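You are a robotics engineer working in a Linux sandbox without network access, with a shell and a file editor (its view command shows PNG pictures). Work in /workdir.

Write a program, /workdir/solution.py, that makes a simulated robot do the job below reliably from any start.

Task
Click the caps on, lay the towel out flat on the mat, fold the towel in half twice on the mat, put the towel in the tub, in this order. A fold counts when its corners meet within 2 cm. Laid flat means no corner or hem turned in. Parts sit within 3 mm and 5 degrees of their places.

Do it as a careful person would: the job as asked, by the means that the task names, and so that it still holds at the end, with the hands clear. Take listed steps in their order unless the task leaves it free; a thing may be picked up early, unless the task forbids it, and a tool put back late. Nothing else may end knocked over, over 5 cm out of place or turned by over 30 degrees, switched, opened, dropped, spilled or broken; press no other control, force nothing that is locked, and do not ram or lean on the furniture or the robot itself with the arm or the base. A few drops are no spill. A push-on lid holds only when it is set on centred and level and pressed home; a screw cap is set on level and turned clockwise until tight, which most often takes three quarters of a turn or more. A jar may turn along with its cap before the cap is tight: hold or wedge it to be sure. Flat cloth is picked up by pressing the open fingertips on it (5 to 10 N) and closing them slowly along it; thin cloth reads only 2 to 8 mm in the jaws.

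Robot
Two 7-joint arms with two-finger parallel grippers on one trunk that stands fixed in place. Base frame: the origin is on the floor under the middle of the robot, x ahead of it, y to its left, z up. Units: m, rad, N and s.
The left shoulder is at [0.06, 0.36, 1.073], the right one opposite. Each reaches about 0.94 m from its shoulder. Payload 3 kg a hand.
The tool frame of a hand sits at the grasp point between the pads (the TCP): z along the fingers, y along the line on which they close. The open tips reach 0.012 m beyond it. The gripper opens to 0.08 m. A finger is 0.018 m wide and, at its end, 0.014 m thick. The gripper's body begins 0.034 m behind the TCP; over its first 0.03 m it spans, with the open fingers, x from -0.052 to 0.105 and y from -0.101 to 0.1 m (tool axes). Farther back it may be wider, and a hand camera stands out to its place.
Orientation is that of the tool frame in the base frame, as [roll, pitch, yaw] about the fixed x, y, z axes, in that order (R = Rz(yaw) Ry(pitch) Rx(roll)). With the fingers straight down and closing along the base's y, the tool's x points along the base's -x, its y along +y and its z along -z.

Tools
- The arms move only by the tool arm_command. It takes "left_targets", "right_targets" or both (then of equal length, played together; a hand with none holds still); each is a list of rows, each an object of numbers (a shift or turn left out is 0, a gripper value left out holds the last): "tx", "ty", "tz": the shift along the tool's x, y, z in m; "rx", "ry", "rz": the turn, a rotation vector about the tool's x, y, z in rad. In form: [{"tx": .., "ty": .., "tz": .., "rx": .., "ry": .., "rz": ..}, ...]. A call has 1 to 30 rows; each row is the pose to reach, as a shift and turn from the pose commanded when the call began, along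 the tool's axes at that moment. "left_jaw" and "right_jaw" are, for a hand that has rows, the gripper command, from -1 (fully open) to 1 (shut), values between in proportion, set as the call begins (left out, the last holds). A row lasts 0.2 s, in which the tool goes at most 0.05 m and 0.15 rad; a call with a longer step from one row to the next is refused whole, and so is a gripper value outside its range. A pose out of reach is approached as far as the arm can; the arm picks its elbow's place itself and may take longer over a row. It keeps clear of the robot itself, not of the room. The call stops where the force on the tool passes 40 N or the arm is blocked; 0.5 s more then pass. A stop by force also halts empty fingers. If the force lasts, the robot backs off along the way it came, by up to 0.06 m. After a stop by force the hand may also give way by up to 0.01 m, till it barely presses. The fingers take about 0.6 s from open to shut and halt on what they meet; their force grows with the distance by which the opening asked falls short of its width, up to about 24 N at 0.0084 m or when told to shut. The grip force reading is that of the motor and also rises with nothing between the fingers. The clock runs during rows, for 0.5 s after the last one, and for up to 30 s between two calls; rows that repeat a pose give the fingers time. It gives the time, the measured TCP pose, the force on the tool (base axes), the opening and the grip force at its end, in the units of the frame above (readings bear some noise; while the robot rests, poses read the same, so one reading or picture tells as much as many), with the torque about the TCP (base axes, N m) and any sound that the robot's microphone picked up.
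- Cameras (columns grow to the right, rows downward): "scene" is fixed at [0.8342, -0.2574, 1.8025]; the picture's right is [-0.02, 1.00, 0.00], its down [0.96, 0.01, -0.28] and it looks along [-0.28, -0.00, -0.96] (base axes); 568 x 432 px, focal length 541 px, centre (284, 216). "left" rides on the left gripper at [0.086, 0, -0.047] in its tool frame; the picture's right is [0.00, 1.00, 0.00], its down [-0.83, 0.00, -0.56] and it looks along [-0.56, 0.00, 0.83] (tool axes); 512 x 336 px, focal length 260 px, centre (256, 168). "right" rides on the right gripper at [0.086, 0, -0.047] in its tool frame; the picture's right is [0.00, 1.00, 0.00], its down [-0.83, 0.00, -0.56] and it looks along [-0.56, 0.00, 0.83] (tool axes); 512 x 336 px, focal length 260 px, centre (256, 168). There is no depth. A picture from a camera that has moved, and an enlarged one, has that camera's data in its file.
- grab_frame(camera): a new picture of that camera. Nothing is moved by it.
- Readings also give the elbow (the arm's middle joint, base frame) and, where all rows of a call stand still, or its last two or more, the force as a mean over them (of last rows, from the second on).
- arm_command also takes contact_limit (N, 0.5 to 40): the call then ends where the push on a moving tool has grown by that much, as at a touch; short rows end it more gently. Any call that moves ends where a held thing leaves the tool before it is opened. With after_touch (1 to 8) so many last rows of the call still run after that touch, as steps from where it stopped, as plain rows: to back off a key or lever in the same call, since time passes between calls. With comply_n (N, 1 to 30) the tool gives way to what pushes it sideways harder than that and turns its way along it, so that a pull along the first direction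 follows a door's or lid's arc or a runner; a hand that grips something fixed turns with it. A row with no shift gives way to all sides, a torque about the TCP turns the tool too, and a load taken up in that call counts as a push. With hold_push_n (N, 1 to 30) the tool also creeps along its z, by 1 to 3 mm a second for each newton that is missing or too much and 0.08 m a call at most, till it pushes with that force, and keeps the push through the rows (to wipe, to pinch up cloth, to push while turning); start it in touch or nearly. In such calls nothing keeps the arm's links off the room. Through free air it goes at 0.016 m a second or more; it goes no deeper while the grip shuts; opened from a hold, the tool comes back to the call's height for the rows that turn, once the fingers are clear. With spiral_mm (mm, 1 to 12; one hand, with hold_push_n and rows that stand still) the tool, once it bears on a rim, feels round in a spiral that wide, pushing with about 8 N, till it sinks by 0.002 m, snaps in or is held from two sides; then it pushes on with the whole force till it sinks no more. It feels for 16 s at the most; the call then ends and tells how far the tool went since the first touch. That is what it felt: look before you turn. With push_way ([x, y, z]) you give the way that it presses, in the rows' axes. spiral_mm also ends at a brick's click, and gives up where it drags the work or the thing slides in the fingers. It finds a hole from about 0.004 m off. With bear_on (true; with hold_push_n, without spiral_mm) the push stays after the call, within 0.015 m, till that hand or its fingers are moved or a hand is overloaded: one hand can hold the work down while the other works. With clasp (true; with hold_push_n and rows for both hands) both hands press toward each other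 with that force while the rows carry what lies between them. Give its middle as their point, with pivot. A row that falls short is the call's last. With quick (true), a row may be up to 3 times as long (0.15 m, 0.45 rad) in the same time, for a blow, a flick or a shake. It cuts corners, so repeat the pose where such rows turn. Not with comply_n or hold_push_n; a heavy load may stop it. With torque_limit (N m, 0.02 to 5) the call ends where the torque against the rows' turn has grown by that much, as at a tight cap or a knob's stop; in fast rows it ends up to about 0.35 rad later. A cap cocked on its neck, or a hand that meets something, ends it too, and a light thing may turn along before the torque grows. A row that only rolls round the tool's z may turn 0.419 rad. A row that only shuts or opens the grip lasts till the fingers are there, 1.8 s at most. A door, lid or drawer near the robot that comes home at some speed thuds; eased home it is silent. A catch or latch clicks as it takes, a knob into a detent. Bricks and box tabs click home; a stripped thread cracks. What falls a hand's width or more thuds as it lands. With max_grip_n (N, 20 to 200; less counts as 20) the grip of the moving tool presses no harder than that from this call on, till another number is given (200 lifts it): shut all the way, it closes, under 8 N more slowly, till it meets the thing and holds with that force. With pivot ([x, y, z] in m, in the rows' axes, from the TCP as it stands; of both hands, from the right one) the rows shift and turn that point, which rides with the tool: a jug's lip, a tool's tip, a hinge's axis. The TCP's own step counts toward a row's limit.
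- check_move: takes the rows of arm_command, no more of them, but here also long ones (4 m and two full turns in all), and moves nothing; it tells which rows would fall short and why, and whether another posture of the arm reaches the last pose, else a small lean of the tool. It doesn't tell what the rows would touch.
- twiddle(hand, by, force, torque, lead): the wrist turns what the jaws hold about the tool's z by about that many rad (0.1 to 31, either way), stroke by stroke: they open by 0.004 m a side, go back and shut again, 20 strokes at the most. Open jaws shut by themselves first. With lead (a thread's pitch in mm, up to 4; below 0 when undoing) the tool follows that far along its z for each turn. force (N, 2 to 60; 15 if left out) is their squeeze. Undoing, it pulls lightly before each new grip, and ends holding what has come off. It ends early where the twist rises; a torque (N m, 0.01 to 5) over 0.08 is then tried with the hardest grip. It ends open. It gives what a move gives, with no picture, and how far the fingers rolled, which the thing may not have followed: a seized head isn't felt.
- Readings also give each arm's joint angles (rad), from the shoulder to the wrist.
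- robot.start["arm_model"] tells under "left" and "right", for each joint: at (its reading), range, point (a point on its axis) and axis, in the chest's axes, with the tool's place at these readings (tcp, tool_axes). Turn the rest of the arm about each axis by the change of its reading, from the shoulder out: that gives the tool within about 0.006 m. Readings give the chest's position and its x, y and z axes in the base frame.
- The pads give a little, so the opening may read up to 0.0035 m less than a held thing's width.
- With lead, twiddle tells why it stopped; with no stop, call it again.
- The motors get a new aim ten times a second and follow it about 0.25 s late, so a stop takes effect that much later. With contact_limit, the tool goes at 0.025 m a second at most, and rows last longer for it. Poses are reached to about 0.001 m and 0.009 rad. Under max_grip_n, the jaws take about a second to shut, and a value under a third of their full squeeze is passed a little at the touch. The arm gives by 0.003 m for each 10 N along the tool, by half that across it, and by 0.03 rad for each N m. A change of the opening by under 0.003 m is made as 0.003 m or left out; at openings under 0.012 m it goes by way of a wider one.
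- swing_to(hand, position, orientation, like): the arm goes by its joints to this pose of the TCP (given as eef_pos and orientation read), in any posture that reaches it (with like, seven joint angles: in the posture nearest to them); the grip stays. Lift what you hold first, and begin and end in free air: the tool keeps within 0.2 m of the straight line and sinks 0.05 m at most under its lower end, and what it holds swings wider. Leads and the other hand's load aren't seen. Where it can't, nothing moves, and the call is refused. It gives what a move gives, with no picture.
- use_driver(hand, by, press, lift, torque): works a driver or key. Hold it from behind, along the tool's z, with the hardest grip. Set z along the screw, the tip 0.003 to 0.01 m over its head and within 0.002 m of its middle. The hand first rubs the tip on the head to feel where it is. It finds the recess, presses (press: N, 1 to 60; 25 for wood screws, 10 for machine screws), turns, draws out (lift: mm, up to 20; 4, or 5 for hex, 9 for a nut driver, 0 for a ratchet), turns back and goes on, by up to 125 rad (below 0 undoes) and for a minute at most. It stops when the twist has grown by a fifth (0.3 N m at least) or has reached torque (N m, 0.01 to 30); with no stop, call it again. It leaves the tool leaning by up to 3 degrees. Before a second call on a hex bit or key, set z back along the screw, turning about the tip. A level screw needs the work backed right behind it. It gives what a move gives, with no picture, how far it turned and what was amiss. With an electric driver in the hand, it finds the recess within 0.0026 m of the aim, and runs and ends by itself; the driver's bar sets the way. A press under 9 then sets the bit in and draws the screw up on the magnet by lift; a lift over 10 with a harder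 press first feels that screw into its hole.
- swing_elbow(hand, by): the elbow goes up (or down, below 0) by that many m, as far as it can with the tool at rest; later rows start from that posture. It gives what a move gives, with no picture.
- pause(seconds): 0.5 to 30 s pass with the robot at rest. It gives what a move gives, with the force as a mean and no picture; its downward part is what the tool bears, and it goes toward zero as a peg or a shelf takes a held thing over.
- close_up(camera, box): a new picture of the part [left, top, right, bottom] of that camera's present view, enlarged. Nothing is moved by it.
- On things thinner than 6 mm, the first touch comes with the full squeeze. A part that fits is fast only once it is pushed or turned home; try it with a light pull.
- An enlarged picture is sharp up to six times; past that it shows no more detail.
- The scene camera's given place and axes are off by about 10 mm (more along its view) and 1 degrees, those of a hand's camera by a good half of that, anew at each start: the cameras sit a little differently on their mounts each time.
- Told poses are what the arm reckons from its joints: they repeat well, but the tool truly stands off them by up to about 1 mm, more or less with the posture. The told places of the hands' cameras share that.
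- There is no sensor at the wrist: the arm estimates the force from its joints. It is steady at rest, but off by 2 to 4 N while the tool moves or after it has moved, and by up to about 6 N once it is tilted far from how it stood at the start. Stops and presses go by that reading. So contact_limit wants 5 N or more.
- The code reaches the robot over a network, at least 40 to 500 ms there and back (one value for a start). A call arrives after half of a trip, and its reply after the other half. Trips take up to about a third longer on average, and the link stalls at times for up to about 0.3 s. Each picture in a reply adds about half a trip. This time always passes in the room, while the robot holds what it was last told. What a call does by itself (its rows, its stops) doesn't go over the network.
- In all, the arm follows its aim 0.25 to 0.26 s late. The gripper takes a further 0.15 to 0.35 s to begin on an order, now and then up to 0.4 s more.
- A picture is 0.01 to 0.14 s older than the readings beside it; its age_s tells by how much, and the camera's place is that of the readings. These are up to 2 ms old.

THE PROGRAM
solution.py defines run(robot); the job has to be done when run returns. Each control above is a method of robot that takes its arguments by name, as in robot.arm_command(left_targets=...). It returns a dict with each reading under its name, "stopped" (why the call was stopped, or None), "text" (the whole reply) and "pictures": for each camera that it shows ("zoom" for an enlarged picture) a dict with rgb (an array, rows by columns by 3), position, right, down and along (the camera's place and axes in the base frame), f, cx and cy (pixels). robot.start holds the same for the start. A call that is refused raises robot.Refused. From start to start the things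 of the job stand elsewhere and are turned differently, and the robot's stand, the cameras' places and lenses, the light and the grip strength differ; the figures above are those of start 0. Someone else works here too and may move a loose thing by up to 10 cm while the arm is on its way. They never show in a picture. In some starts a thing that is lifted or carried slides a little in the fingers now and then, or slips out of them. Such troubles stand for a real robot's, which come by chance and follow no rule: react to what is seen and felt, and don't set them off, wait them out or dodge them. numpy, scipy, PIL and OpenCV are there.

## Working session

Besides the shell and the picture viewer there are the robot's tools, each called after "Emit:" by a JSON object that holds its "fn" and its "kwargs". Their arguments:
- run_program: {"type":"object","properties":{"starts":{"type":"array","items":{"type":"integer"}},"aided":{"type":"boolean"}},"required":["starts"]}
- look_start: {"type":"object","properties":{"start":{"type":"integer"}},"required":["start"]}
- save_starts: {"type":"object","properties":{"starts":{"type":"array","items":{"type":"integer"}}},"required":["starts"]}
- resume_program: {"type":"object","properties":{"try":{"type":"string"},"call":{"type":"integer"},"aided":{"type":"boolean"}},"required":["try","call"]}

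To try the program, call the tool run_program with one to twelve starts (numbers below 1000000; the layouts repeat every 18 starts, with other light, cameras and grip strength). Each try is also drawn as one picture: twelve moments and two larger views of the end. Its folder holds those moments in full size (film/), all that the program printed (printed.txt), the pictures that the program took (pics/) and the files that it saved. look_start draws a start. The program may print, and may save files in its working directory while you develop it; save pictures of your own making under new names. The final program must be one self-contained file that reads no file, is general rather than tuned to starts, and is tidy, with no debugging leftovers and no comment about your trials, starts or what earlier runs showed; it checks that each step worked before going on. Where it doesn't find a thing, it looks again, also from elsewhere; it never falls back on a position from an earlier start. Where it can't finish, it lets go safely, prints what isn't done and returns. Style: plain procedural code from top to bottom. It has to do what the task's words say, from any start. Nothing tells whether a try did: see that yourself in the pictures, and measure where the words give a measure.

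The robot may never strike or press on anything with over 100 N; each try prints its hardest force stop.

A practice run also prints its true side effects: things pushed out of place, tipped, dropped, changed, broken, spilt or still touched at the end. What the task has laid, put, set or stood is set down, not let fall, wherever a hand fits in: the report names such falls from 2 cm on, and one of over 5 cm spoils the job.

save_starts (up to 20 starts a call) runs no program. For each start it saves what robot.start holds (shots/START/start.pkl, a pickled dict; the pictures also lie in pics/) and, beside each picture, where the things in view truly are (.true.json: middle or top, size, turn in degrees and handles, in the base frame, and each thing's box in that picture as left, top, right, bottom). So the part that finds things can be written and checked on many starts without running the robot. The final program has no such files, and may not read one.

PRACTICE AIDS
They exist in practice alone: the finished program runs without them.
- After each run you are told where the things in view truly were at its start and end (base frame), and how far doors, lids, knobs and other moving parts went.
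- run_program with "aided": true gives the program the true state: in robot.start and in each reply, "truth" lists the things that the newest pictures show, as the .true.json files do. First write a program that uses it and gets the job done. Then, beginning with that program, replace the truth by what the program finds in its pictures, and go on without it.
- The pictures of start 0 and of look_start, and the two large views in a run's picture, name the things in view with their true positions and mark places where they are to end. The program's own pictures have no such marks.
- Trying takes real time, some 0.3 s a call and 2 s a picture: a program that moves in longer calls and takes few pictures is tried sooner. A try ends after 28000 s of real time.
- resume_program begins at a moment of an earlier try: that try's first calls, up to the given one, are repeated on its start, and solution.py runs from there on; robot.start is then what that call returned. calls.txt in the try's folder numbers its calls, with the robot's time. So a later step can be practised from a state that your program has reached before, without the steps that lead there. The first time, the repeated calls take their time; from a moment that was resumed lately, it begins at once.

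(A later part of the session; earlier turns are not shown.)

View /workdir/pics/m.png

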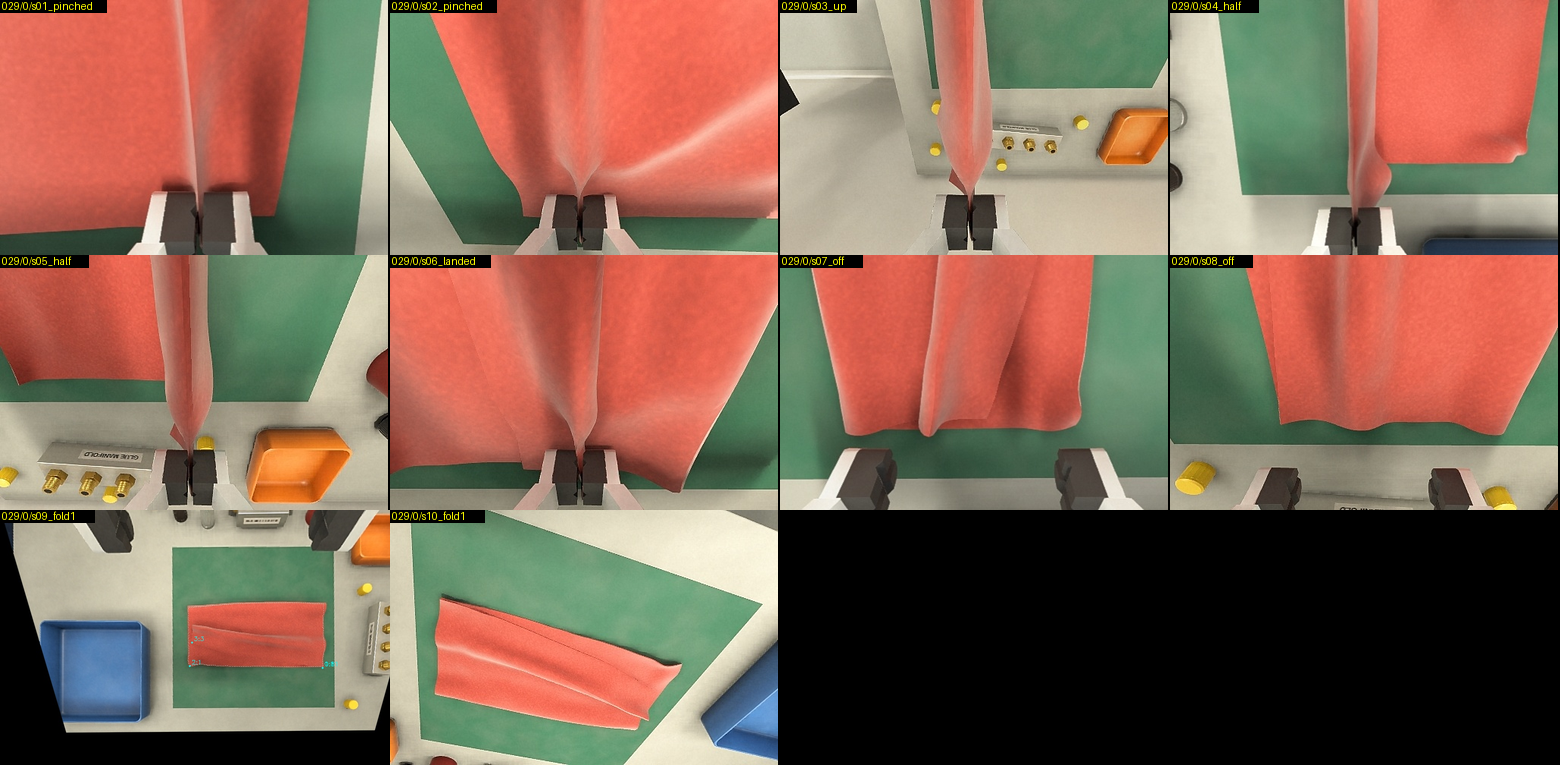

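```bash
cd /workdir; ls; ls src dev; wc -l src/* dev/*.py; cat src/a_base.py
```

```text
__pycache__
cache
dev
pics
runs
shots
solution.py
src
start0
dev:
a_base_geo.py
c_cloth_v1.py
cache.py
dev.py
kin.py
lg.py
lib0.py
logp.py
mk.sh
mont.py
notes.sh
off.py
st.py
t1.py
t2.py
t3.py
t4.py
t5.py
t6.py
t7.py
t8.py
t_kin.py
viz.py
x1.py
x2.py
x3.py
x4.py
x5.py
x6.py
x7.py
x8.py
y1.py
y2.py
y3.py
y4.py
z1.py
z2.py
z3.py

src:
a_base.py
b_caps.py
c_cloth.py
d_fold.py
   507 src/a_base.py
   265 src/b_caps.py
   403 src/c_cloth.py
    23 src/d_fold.py
   440 dev/a_base_geo.py
   373 dev/c_cloth_v1.py
    11 dev/cache.py
   107 dev/dev.py
    12 dev/kin.py
     9 dev/lg.py
   138 dev/lib0.py
    12 dev/logp.py
    18 dev/mont.py
    17 dev/off.py
    20 dev/st.py
    18 dev/t1.py
    42 dev/t2.py
    12 dev/t3.py
    12 dev/t4.py
    12 dev/t5.py
     8 dev/t6.py
    41 dev/t7.py
     9 dev/t8.py
    14 dev/t_kin.py
    22 dev/viz.py
    37 dev/x1.py
    26 dev/x2.py
    29 dev/x3.py
    17 dev/x4.py
    12 dev/x5.py
    33 dev/x6.py
    33 dev/x7.py
     5 dev/x8.py
     6 dev/y1.py
    56 dev/y2.py
    40 dev/y3.py
    40 dev/y4.py
    66 dev/z1.py
    32 dev/z2.py
    57 dev/z3.py
  3034 total
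"""Click the port caps on, lay the towel flat on the mat, fold it twice and put it in the tub.

A hand's pose is [x, y, z, yaw, lean_x, lean_y]: the TCP, the turn about the vertical (0: closing
along y, camera on the robot's side) and how far the fingers lean toward +x and +y (rad).
"""
import itertools
from types import SimpleNamespace

import cv2
import numpy as np
from scipy.optimize import least_squares
from scipy.spatial.transform import Rotation

TABLE = 0.74
MAT_TOP = 0.741
MAT_SIDE = 0.36
TIP = 0.012                     # the fingertips reach this far beyond the TCP
SIDES = ("left", "right")
OTHER = {"left": "right", "right": "left"}
INWARD = {"left": -1, "right": 1}
CHEST = np.array([0.0, 0.0, 1.073])
SHOULDER = {side: CHEST + [0.06, -0.36 * INWARD[side], 0.0] for side in SIDES}
FINGERS_DOWN = np.diag([-1.0, 1.0, -1.0])

# The bench around the mat's middle, as boxes (x from, x to, y from, y to, top).
BENCH = np.array([
    [-2.0, 2.0, -1.0, -0.395, 3.0],         # wall
    [-0.35, 1.0, 0.555, 1.5, 0.88],         # side counter
    [-0.15, 0.6, 0.585, 1.5, 0.96],         # things on the counter
    [0.05, 0.6, 0.61, 1.5, 1.22],           # press
    [0.33, 0.7, -0.21, 0.21, 1.01],         # leaflet
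    [0.22, 0.27, -0.165, -0.115, 0.815],    # filter bell
    [0.22, 0.29, -0.09, 0.06, 0.78],        # filter base
    [0.245, 0.265, -0.025, -0.005, 0.867],  # its stem
    [0.22, 0.25, 0.085, 0.115, 0.79],       # new screen
    [0.235, 0.265, 0.145, 0.175, 0.79],     # burnt screen
    [0.26, 0.30, 0.20, 0.24, 0.751],        # screen retainer
    [0.135, 0.225, -0.33, -0.21, 0.77],     # scrap tray
])

W = SimpleNamespace()           # the robot, its last readings and what has been found so far


class Unfinished(Exception):
    """A step could not be done."""


# ---------------------------------------------------------------- geometry

def unit(v):
    v = np.asarray(v, float)
    return v / max(np.linalg.norm(v), 1e-9)


def heading(v):
    return float(np.arctan2(v[1], v[0]))


def toward(angle):
    return np.array([np.cos(angle), np.sin(angle)])


def left_of(v):
    return np.array([-v[1], v[0]])


def wrap(angle, period=2 * np.pi):
    return (angle + period / 2) % period - period / 2


def pose_at(xy, z, yaw=0.0, lean=(0.0, 0.0)):
    return np.array([xy[0], xy[1], z, yaw, lean[0], lean[1]], float)


def raised(pose, by):
    return pose + [0, 0, by, 0, 0, 0]


def axes_of(pose):
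    """The tool's axes at a pose, or at each of several."""
    pose = np.asarray(pose)
    lean = Rotation.from_rotvec(pose[..., [5, 4, 3]] * [1, -1, 0])
    return (lean * Rotation.from_rotvec(pose[..., 3:4] * [0, 0, 1])).as_matrix() @ FINGERS_DOWN


# ---------------------------------------------------------------- room for the arms

def arm_frames(side, joints):
    """For rows of joint angles: a point on each joint's axis, the axes, the TCP and the tool's axes."""
    model = W.robot.start["arm_model"][side]
    turn, shift = np.tile(np.eye(3), (len(joints), 1, 1)), np.tile(CHEST, (len(joints), 1))
    points, axes = [], []
    for angle, point, axis in zip((joints - model["at"]).T, model["point"], model["axis"]):
        points.append(turn @ point + shift)
        axes.append(turn @ axis)
        cross = np.cross(np.eye(3), axis)
        angle = angle[:, None, None]
        turn = turn @ (np.eye(3) + np.sin(angle) * cross + (1 - np.cos(angle)) * (cross @ cross))
        shift = points[-1] - turn @ point
    return (np.stack(points, 1), np.stack(axes, 1), turn @ model["tcp"] + shift,
            turn @ np.transpose(model["tool_axes"]))


def posture(side, poses, tuck=0.0):
    """Joint angles for poses, with the elbow up and `tuck` m inward, and how far each falls short."""
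    poses = np.atleast_2d(poses)
    wanted, limits = axes_of(poses), np.array(W.robot.start["arm_model"][side]["range"])
    out = poses[:, :2] - 0.207 * wanted[:, :2, 2] - SHOULDER[side][:2]
    bearing = np.arctan2(out[:, 1], out[:, 0])
    inward = INWARD[side] * np.c_[-np.sin(bearing), np.cos(bearing), 0 * bearing]
    joints = np.tile([8 * tuck, 0.4, -8 * tuck, 2.0, 0.0, 0.8, 0.0], (len(poses), 1))
    joints[:, 0] += INWARD[side] * bearing
    joints[:, 6] += INWARD[side] * (bearing - poses[:, 3])
    easy = np.diag([0, 0, 0.002, 0, 0.004, 0, 0])
    for _ in range(16):
        points, axes, tcp, tool = arm_frames(side, joints)
        miss = np.c_[poses[:, :3] - tcp, 0.15 * np.cross(tool, wanted, axis=1).sum(2)]
        elbow = np.cross(axes, points[:, 3:4] - points) @ inward[..., None] * (np.arange(7) < 3)[:, None]
        slopes = np.concatenate([np.cross(axes, tcp[:, None] - points), 0.3 * axes, 0.06 * elbow,
                                 np.broadcast_to(easy, (len(poses), 7, 7))], 2)
        errors = np.c_[miss, 0.06 * (tuck - ((points[:, 3] - SHOULDER[side]) * inward).sum(1)), -joints @ easy]
        change = np.linalg.solve(slopes @ slopes.transpose(0, 2, 1) + 2e-5 * np.eye(7), slopes @ errors[..., None])[..., 0]
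        joints = joints + change / np.maximum(1, abs(change).max(1, keepdims=True) / 0.4)
        joints = np.clip(joints, limits[:, 0] + [0.1, 0.1, 0.1, 0.55, 0.1, 0.1, 0.1], limits[:, 1] - 0.06)
    return joints, np.linalg.norm(miss, axis=1)


def followed(side, joints, start, end):
    """The postures that the arm passes on a straight way, and how far it falls short at the end."""
    limits = np.array(W.robot.start["arm_model"][side]["range"])
    steps = 2 + int(np.linalg.norm(end[:3] - start[:3]) / 0.02 + np.linalg.norm(end[3:] - start[3:]) / 0.1)
    poses, path = np.linspace(start, end, steps), []
    for position, wanted in zip(poses[:, :3], axes_of(poses)):
        for _ in range(3):
            points, axes, tcp, tool = (part[0] for part in arm_frames(side, joints[None]))
            miss = np.r_[position - tcp, 0.5 * np.cross(tool, wanted, axis=0).sum(1)]
            free = (joints > limits[:, 0]) & (joints < limits[:, 1])
            slopes = np.c_[np.cross(axes, tcp - points), axes] * np.where(free, 1, 0.1)[:, None]
            change = slopes @ np.linalg.solve(slopes.T @ slopes + 1e-4 * np.eye(6), miss)
            joints = np.clip(joints + change * np.where(free, 1, 0.1), limits[:, 0], limits[:, 1])
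        path.append(joints)
    return np.array(path), float(np.linalg.norm(miss * [1, 1, 1, 0.2, 0.2, 0.2]))


def hand_balls(gap):
    """Balls (x, y, z, radius) in tool axes that cover the hand; the last six are the fingers."""
    balls = [(x, y, z, 0.008) for x in (-0.018, 0.018) for y in np.linspace(-0.093, 0.093, 11)
             for z in (-0.042, -0.09)]
    balls += [(-0.044, y, z, 0.008) for y in (-0.01, 0.01) for z in (-0.046, -0.07)]
    balls += [(0.09, 0, -0.054, 0.02), (0.055, 0, -0.068, 0.012), (0, 0, -0.13, 0.048)]
    balls += [(0, way * (gap / 2 + out), z, 0.009) for way in (-1, 1)
              for out, z in ((0.006, 0.002), (0.008, -0.012), (0.016, -0.027))]
    return np.array(balls)


def arm_balls(side, joints, gap):
    """For rows of joint angles, the centres and radii of balls that cover the links and the hand."""
    points, axes, tcp, tool = arm_frames(side, joints)
    elbow, wrist, forearm, along = points[:, 3], points[:, 5], INWARD[side] * axes[:, 4], tool[..., 2]
    across = -INWARD[side] * np.cross(along, tcp - wrist) / 0.088
    links = [(tcp - 0.207 * along, 0.05), (tcp - 0.257 * along, 0.048), (wrist, 0.06),
             (wrist + 0.075 * across, 0.055), (wrist - 0.12 * forearm + 0.07 * across, 0.04),
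             (wrist - 0.24 * forearm, 0.065), (elbow + 0.065 * axes[:, 3], 0.065),
             (elbow - 0.065 * axes[:, 3], 0.065)]
    hand = hand_balls(gap)
    centres = np.concatenate([np.stack([centre for centre, _ in links], 1),
                              tcp[:, None] + hand[:, :3] @ tool.transpose(0, 2, 1)], 1)
    return centres, np.r_[[radius + 0.01 for _, radius in links], hand[:, 3]]


def box_gap(centres, radii, boxes):
    """For each set of balls, the least distance to boxes that stand up from the floor."""
    p = centres[..., None, :]
    d = np.stack([np.maximum(boxes[:, 0] - p[..., 0], p[..., 0] - boxes[:, 1]),
                  np.maximum(boxes[:, 2] - p[..., 1], p[..., 1] - boxes[:, 3]),
                  p[..., 2] - boxes[:, 4]], -1)
    outside = np.linalg.norm(np.maximum(d, 0), axis=-1) + np.minimum(d.max(-1), 0)
    return (outside - radii[:, None]).min((-1, -2))


def clearance(side, joints, gap=0.0, things=None):
    """For rows of joint angles, the arm's least distance from the bench and the things on it."""
    centres, radii = arm_balls(side, joints, gap)
    gaps = [box_gap(centres - [*W.mat, 0], radii, BENCH), (centres[..., 2] - radii)[:, :-6].min(1) - TABLE + 0.004]
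    for middle, yaw, boxes in W.things.values() if things is None else things:
        turn = Rotation.from_rotvec([0, 0, yaw]).as_matrix()
        gaps.append(box_gap((centres - [*middle, 0]) @ turn, radii, boxes))
    return np.min(gaps, 0)


def room(side, poses, gap=0.0, things=None, tuck=0.0):
    """The clearance at each pose; below zero also where the pose is out of reach."""
    joints, miss = posture(side, poses, tuck)
    return np.where(miss < 0.001, clearance(side, joints, gap, things), -0.01 - miss)


def room_between(joints):
    """The least distance between the two arms, for rows of joint angles ({side: rows})."""
    (a, a_radii), (b, b_radii) = (arm_balls(side, np.atleast_2d(joints[side]), 0.05) for side in SIDES)
    return (np.linalg.norm(a[:, :, None] - b[:, None], axis=-1) - a_radii[:, None] - b_radii).min((1, 2))


def way_room(ways, starts):
    """The least room that the arms have on their ways ({side: poses}) from postures ({side: joints})."""
    paths, space = {side: joints_of(side) for side in SIDES}, 0.012
    for side, way in ways.items():
        path = [starts[side][None]]
        for start, end in zip(way, way[1:]):
            leg, miss = followed(side, path[-1][-1], start, end)
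            path.append(leg[np.linspace(0, len(leg) - 1, 7, dtype=int)[1:]])
            space = min(space, 0.012 - 3 * max(miss - 0.002, 0))
        paths[side] = np.vstack(path)
        space = min(space, clearance(side, paths[side], 0.03).min())
    return min(space, room_between(paths).min())


def within_reach(side, pose):
    """The pose, leaned away from the shoulder as far as is needed to reach it."""
    out = unit(pose[:2] - SHOULDER[side][:2])
    leaned = pose + np.outer(np.arange(0, 1.2, 0.05), [0, 0, 0, 0, *out])
    if np.linalg.norm(pose[:3] - SHOULDER[side]) < 0.55:
        return pose
    return leaned[np.maximum(posture(side, leaned)[1], 0.0008).argmin()]


# ---------------------------------------------------------------- motion

def call(control, **arguments):
    reply = getattr(W.robot, control)(**arguments)
    W.now.update(reply)
    W.snaps += "snap" in reply.get("heard", "")
    return reply


def measured(side):
    axes = Rotation.from_euler("xyz", W.now[side + "_orientation"]).as_matrix()
    return np.array(W.now[side + "_eef_pos"]), axes


def joints_of(side):
    return np.array(W.now[side + "_joint angles"])


def pose_of(side):
    position, axes = measured(side)
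    lean = unit(axes[:2, 2]) * np.arccos(np.clip(-axes[2, 2], -1, 1))
    upright = axes_of(pose_at((0, 0), 0, 0, lean)) @ FINGERS_DOWN
    yaw = heading(-(upright.T @ axes)[:, 0])
    guess = heading(position - SHOULDER[side]) - INWARD[side] * joints_of(side)[6]
    return np.array([*position, guess + wrap(yaw - guess), *lean])


def opening(side):
    return W.now[side + "_finger_gap"]


def jaw_value(gap):
    return float(np.clip(1 - gap / 0.04, -1, 1))


def row_to(origin, pose):
    position, axes = origin
    shift = axes.T @ (pose[:3] - position)
    turn = Rotation.from_matrix(axes.T @ axes_of(pose)).as_rotvec()
    return dict(zip(("tx", "ty", "tz", "rx", "ry", "rz"), map(float, (*shift, *turn))))


def move(ways, step=0.045, gaps=None, rest=0, **options):
    """Take hands through their poses together ({side: poses}); returns why it stopped, if it did."""
    ways = {side: np.vstack([pose_of(side), poses]) for side, poses in ways.items()}
    legs = np.diff(np.stack(list(ways.values())), axis=1)
    cost = np.maximum(np.linalg.norm(legs[..., :3], axis=-1) / step,
                      np.linalg.norm(legs[..., 3:], axis=-1) / 0.13).max(0) + 1e-6
    knots = np.r_[0, np.cumsum(cost)]
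    times = np.linspace(0, knots[-1], int(np.ceil(knots[-1])) + 1)[1:]
    times = np.r_[times, [knots[-1]] * rest]
    paths = {side: np.stack([np.interp(times, knots, column) for column in way.T], 1)
             for side, way in ways.items()}
    origins = {side: measured(side) for side in ways}
    options.update({side + "_jaw": jaw_value(gap) for side, gap in (gaps or {}).items()})
    for first in range(0, len(times), 30):
        part = {side: path[first:first + 30] for side, path in paths.items()}
        rows = {side + "_targets": [row_to(origins[side], pose) for pose in part[side]] for side in ways}
        stopped = call("arm_command", **rows, **options)["stopped"]
        if stopped:
            return stopped
        origins = {side: (part[side][-1, :3], axes_of(part[side][-1])) for side in ways}
    return None


def stand(sides, rows=1, gap=None, **options):
    """Keep hands where they are for some rows, with a new opening if one is given."""
    for side in sides:
        options[side + "_targets"] = [{"tz": 0.0}] * rows
        if gap is not None:
            options[side + "_jaw"] = jaw_value(gap)
    return call("arm_command", **options)


def swing(side, pose, joints):
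    """Take a hand to a pose by its joints, so that the arm ends in a known posture."""
    angles = Rotation.from_matrix(axes_of(pose)).as_euler("xyz")
    try:
        call("swing_to", hand=side, position=pose[:3].tolist(), orientation=angles.tolist(), like=joints.tolist())
    except W.robot.Refused as e:
        say('REFUSED', e)
        move({side: pose})


def travel(side, goal, gap=None, height=0.90, tuck=0.0, above=0.0):
    """Take a hand to a pose, or to a point `above` it, by a way that is clear of the room and the other arm."""
    here, hover, ways = pose_of(side), raised(goal, above), []
    arrived = followed(side, posture(side, goal, tuck)[0][0], goal, hover)[0][-1]
    for lift, inset in ((0, 0), (0, 0.05), (0.03, 0.05), (0.03, 0.1), (0.08, 0.1), (0.15, 0.15)):
        ends, legs, short = [], [], 0.0
        for pose, joints in ((here, joints_of(side)), (hover, arrived)):
            end = pose.copy()
            if end[2] < height + lift + 0.03 * bool(inset):
                end[:3] = *(end[:2] + inset * unit(W.mat + [-0.05, 0] - end[:2])), max(end[2], height + lift)
                end = within_reach(side, end)
            leg, miss = followed(side, joints, pose, end)
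            ends, legs, short = ends + [end], legs + [leg], max(short, miss - 0.002)
        path = np.vstack([legs[0][1:], np.linspace(legs[0][-1], legs[1][-1], 16), legs[1][:0:-1]])
        crossing = slice(len(legs[0]), len(legs[0]) + 14)
        space = min(clearance(side, path[crossing], 0.06).min(), clearance(side, path).min() + 0.012, 0.012,
                    room_between({side: path, OTHER[side]: joints_of(OTHER[side])}).min() + 0.02) - 3 * short
        ways.append((space, ends, legs[1][-1]))
        if space == 0.012:
            break
    space, ends, joints = max(ways, key=lambda way: way[0])
    if space < 0.008: say('tight way', space)
    if np.linalg.norm(ends[0] - here) > 0.005:
        move({side: ends[0]})
    swing(side, ends[1], joints)
    if gap is not None or np.linalg.norm(ends[1] - hover) > 0.001:
        move({side: hover}, gaps=None if gap is None else {side: gap})


def parking(side):
    """A pose from which the arm hides nothing on the mat and leaves the other arm its room."""
    if side == "left":
        return pose_at((0.42, max(W.mat[1] + 0.42, 0.2)), 1.05)
    return pose_at((0.44, min(W.mat[1] - 0.22, -0.37)), 1.02)


def park(*sides):
    for side in sides:
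        if np.linalg.norm(pose_of(side)[:3] - parking(side)[:3]) > 0.01:
            travel(side, parking(side))


# ---------------------------------------------------------------- cameras

def colour_cast(rgb):
    """The tint that a camera gives to the grey things which fill most of its view."""
    pixels = cv2.blur(rgb.astype(np.float32), (5, 5))[::4, ::4].reshape(-1, 3)
    pixels = pixels[(pixels.min(1) > 50) & (pixels.max(1) < 245)]
    tints, cast = pixels / pixels.mean(1, keepdims=True), np.ones(3, np.float32)
    for spread in (0.16, 0.08, 0.04):
        grey = abs(tints - cast).max(1) < spread
        if grey.sum() > 100:
            cast = np.median(tints[grey], 0)
    return cast


def corrected(picture, camera, error=None):
    """A picture with its camera's true place, from the error of the mount (turn, shift)."""
    error = W.error[camera] if error is None else error
    axes = np.stack([picture["right"], picture["down"], picture["along"]], 1)
    return SimpleNamespace(rgb=picture["rgb"], told=picture, camera=camera, f=picture["f"],
                           centre=np.array([picture["cx"], picture["cy"]]) - 0.5,
                           eye=picture["position"] + axes @ error[3:],
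                           axes=axes @ cv2.Rodrigues(np.array(error[:3], float))[0])


def look(camera):
    return corrected(call("grab_frame", camera=camera)["pictures"][camera], camera)


def expected_view(side, position, axes):
    """The camera of a hand whose tool is at this position, with these axes."""
    start = W.robot.start
    view = corrected(start["pictures"][side], side)
    turn = axes @ Rotation.from_euler("xyz", start[side + "_orientation"]).as_matrix().T
    view.eye, view.axes = position + turn @ (view.eye - start[side + "_eef_pos"]), turn @ view.axes
    return view


def close_look(camera, points, margin):
    """An enlarged picture of the part of a hand camera's view that holds the points."""
    view = expected_view(camera, *measured(camera))
    pixels, size = project(view, points), np.array(view.rgb.shape[1::-1])
    low = np.clip(pixels.min(0) - margin, 0, size - 40)
    high = np.clip(pixels.max(0) + margin, low + 40, size)
    reply = call("close_up", camera=camera, box=[int(v) for v in (*low, *high)])
    return corrected(reply["pictures"]["zoom"], camera)


def project(view, points):
    local = (np.asarray(points, float) - view.eye) @ view.axes
    return view.centre + view.f * local[..., :2] / np.maximum(local[..., 2:], 1e-3)


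def on_plane(view, pixels, z):
    flat = (np.asarray(pixels, float) - view.centre) / view.f
    rays = np.concatenate([flat, np.ones_like(flat[..., :1])], -1) @ view.axes.T
    return view.eye[:2] + rays[..., :2] * (z - view.eye[2]) / np.minimum(rays[..., 2:], -1e-3)


def from_above(view, image, corner, size, z, cell):
    """An image of the view laid onto the plane at z: rows run along x, columns along y."""
    x, y = np.meshgrid(*(corner[i] + np.arange(0, size[i], cell) for i in (0, 1)), indexing="ij")
    pixels = project(view, np.stack([x, y, np.full_like(x, z)], -1)).astype(np.float32)
    return cv2.remap(image, pixels[..., 0], pixels[..., 1], cv2.INTER_LINEAR)


def channels(view):
    smooth = cv2.GaussianBlur(view.rgb.astype(np.float32), (0, 0), 0.7) / W.cast[view.camera]
    return smooth[..., 0], smooth[..., 1], smooth[..., 2]


def contours_of(mask, least=0):
    found = cv2.findContours(mask.astype(np.uint8), cv2.RETR_EXTERNAL, cv2.CHAIN_APPROX_NONE)[0]
    return sorted((c[:, 0] for c in found if cv2.contourArea(c) > least), key=cv2.contourArea, reverse=True)


def looking(side, target, yaw, distance, slant):
    """The pose from which the hand's camera sees a point, looking `slant` off the vertical."""
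    pose = pose_at(target, 0, yaw, (slant - 0.597) * toward(yaw))
    sight = np.r_[np.sin(slant) * toward(yaw), -np.cos(slant)]
    pose[:3] = np.r_[target[:2], TABLE] - distance * sight - axes_of(pose) @ [0.086, 0, -0.047]
    return within_reach(side, pose)


# ---------------------------------------------------------------- the mat, and the cameras' true places

def greenness(view):
    r, g, b = channels(view)
    return np.where(g > 0.93 * b, (g - r) / (g + r + 10), 0).astype(np.float32)


def rough_mat(views):
    """The middle of the square that holds the most green, or None."""
    corner, cell = np.array([0.1, -1.0]), 0.004
    green = np.max([from_above(view, greenness(view), corner, (1.0, 1.6), MAT_TOP, cell) > 0.16
                    for view in views], 0)
    cover = cv2.blur(green.astype(np.float32), (int(MAT_SIDE / cell),) * 2, borderType=cv2.BORDER_CONSTANT)
    if cover.max() < 0.4:
        return None
    return corner + cell * np.argwhere(cover > cover.max() - 0.01).mean(0)


def mat_edge(view):
    """Pixels on the outline of the mat."""
    r, g, _ = channels(view)
    excess = (g - r) * cv2.dilate(np.uint8(greenness(view) > 0.16), np.ones((5, 5)))
    plateau = cv2.dilate(cv2.blur(excess, (3, 3)), np.ones((9, 9)))
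    outline = contours_of(cv2.resize(excess - 0.5 * plateau, None, fx=2, fy=2) > 0)[0][::6] / 2 - 0.25
    inside = (outline > 2).all(1) & (outline < np.array(view.rgb.shape[1::-1]) - 3).all(1)
    return outline[inside]


def fit_cameras(views):
    """Fit the mat's place, the hand cameras' mounts and the blur of edges to the mat's outline."""
    edges = [(SIDES.index(view.camera), view.told, mat_edge(view)) for view in views]

    def misfit(x):
        parts = [x[2:3] / 0.002, x[3:15] / np.tile([0.02] * 3 + [0.01] * 3, 2) * 0.3]
        for index, told, pixels in edges:
            view = corrected(told, SIDES[index], x[3 + 6 * index:9 + 6 * index])
            points = on_plane(view, pixels, MAT_TOP)
            local = (points - x[:2]) @ np.array([toward(x[2]), left_of(toward(x[2]))]).T
            distance = np.hypot(np.linalg.norm(points - view.eye[:2], axis=1), view.eye[2] - MAT_TOP)
            parts.append((abs(local).max(1) - MAT_SIDE / 2) * view.f / distance + 100 * x[15])
        return np.concatenate(parts)

    x = np.r_[W.mat, 0, W.error["left"], W.error["right"], 0.005]
    for scale in (10, 3, 1, 0.5):
        x = least_squares(misfit, x, loss="cauchy", f_scale=scale, x_scale=0.01, max_nfev=25).x
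    W.mat, W.error["left"], W.error["right"] = x[:2], x[3:9], x[9:15]
    return np.mean(abs(misfit(x)) < 1)


def find_mat():
    views = [corrected(W.robot.start["pictures"][name], name) for name in W.error]
    W.mat = rough_mat(views)
    if W.mat is None:
        move({side: pose_at((0.42, SHOULDER[side][1] * 0.9), 1.12) for side in SIDES})
        W.mat = rough_mat([look(name) for name in W.error])
    if W.mat is None:
        raise Unfinished("the mat was not found")
    sights = {"left": [((-0.05, 0.06), -1.5, 0.40), ((-0.08, 0.08), -0.8, 0.36), ((-0.13, 0.14), 0.3, 0.2)],
              "right": [((-0.05, -0.03), 0.0, 0.42), ((-0.10, 0.02), 1.2, 0.30), ((-0.12, -0.13), -1.2, 0.2)]}
    views = []
    for side in SIDES:
        park(OTHER[side])
        for offset, yaw, distance in sights[side]:
            travel(side, looking(side, W.mat + offset, yaw, distance, 0.5))
            views.append(look(side))
    if fit_cameras(views) < 0.5:
        raise Unfinished("the mat's outline does not fit the pictures")


def begin(robot):
    W.robot, W.now, W.things, W.snaps = robot, dict(robot.start), {}, 0
    W.error = {name: np.zeros(6) for name in ("scene", *SIDES)}
    W.cast = {name: colour_cast(robot.start["pictures"][name]["rgb"]) for name in W.error}
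```

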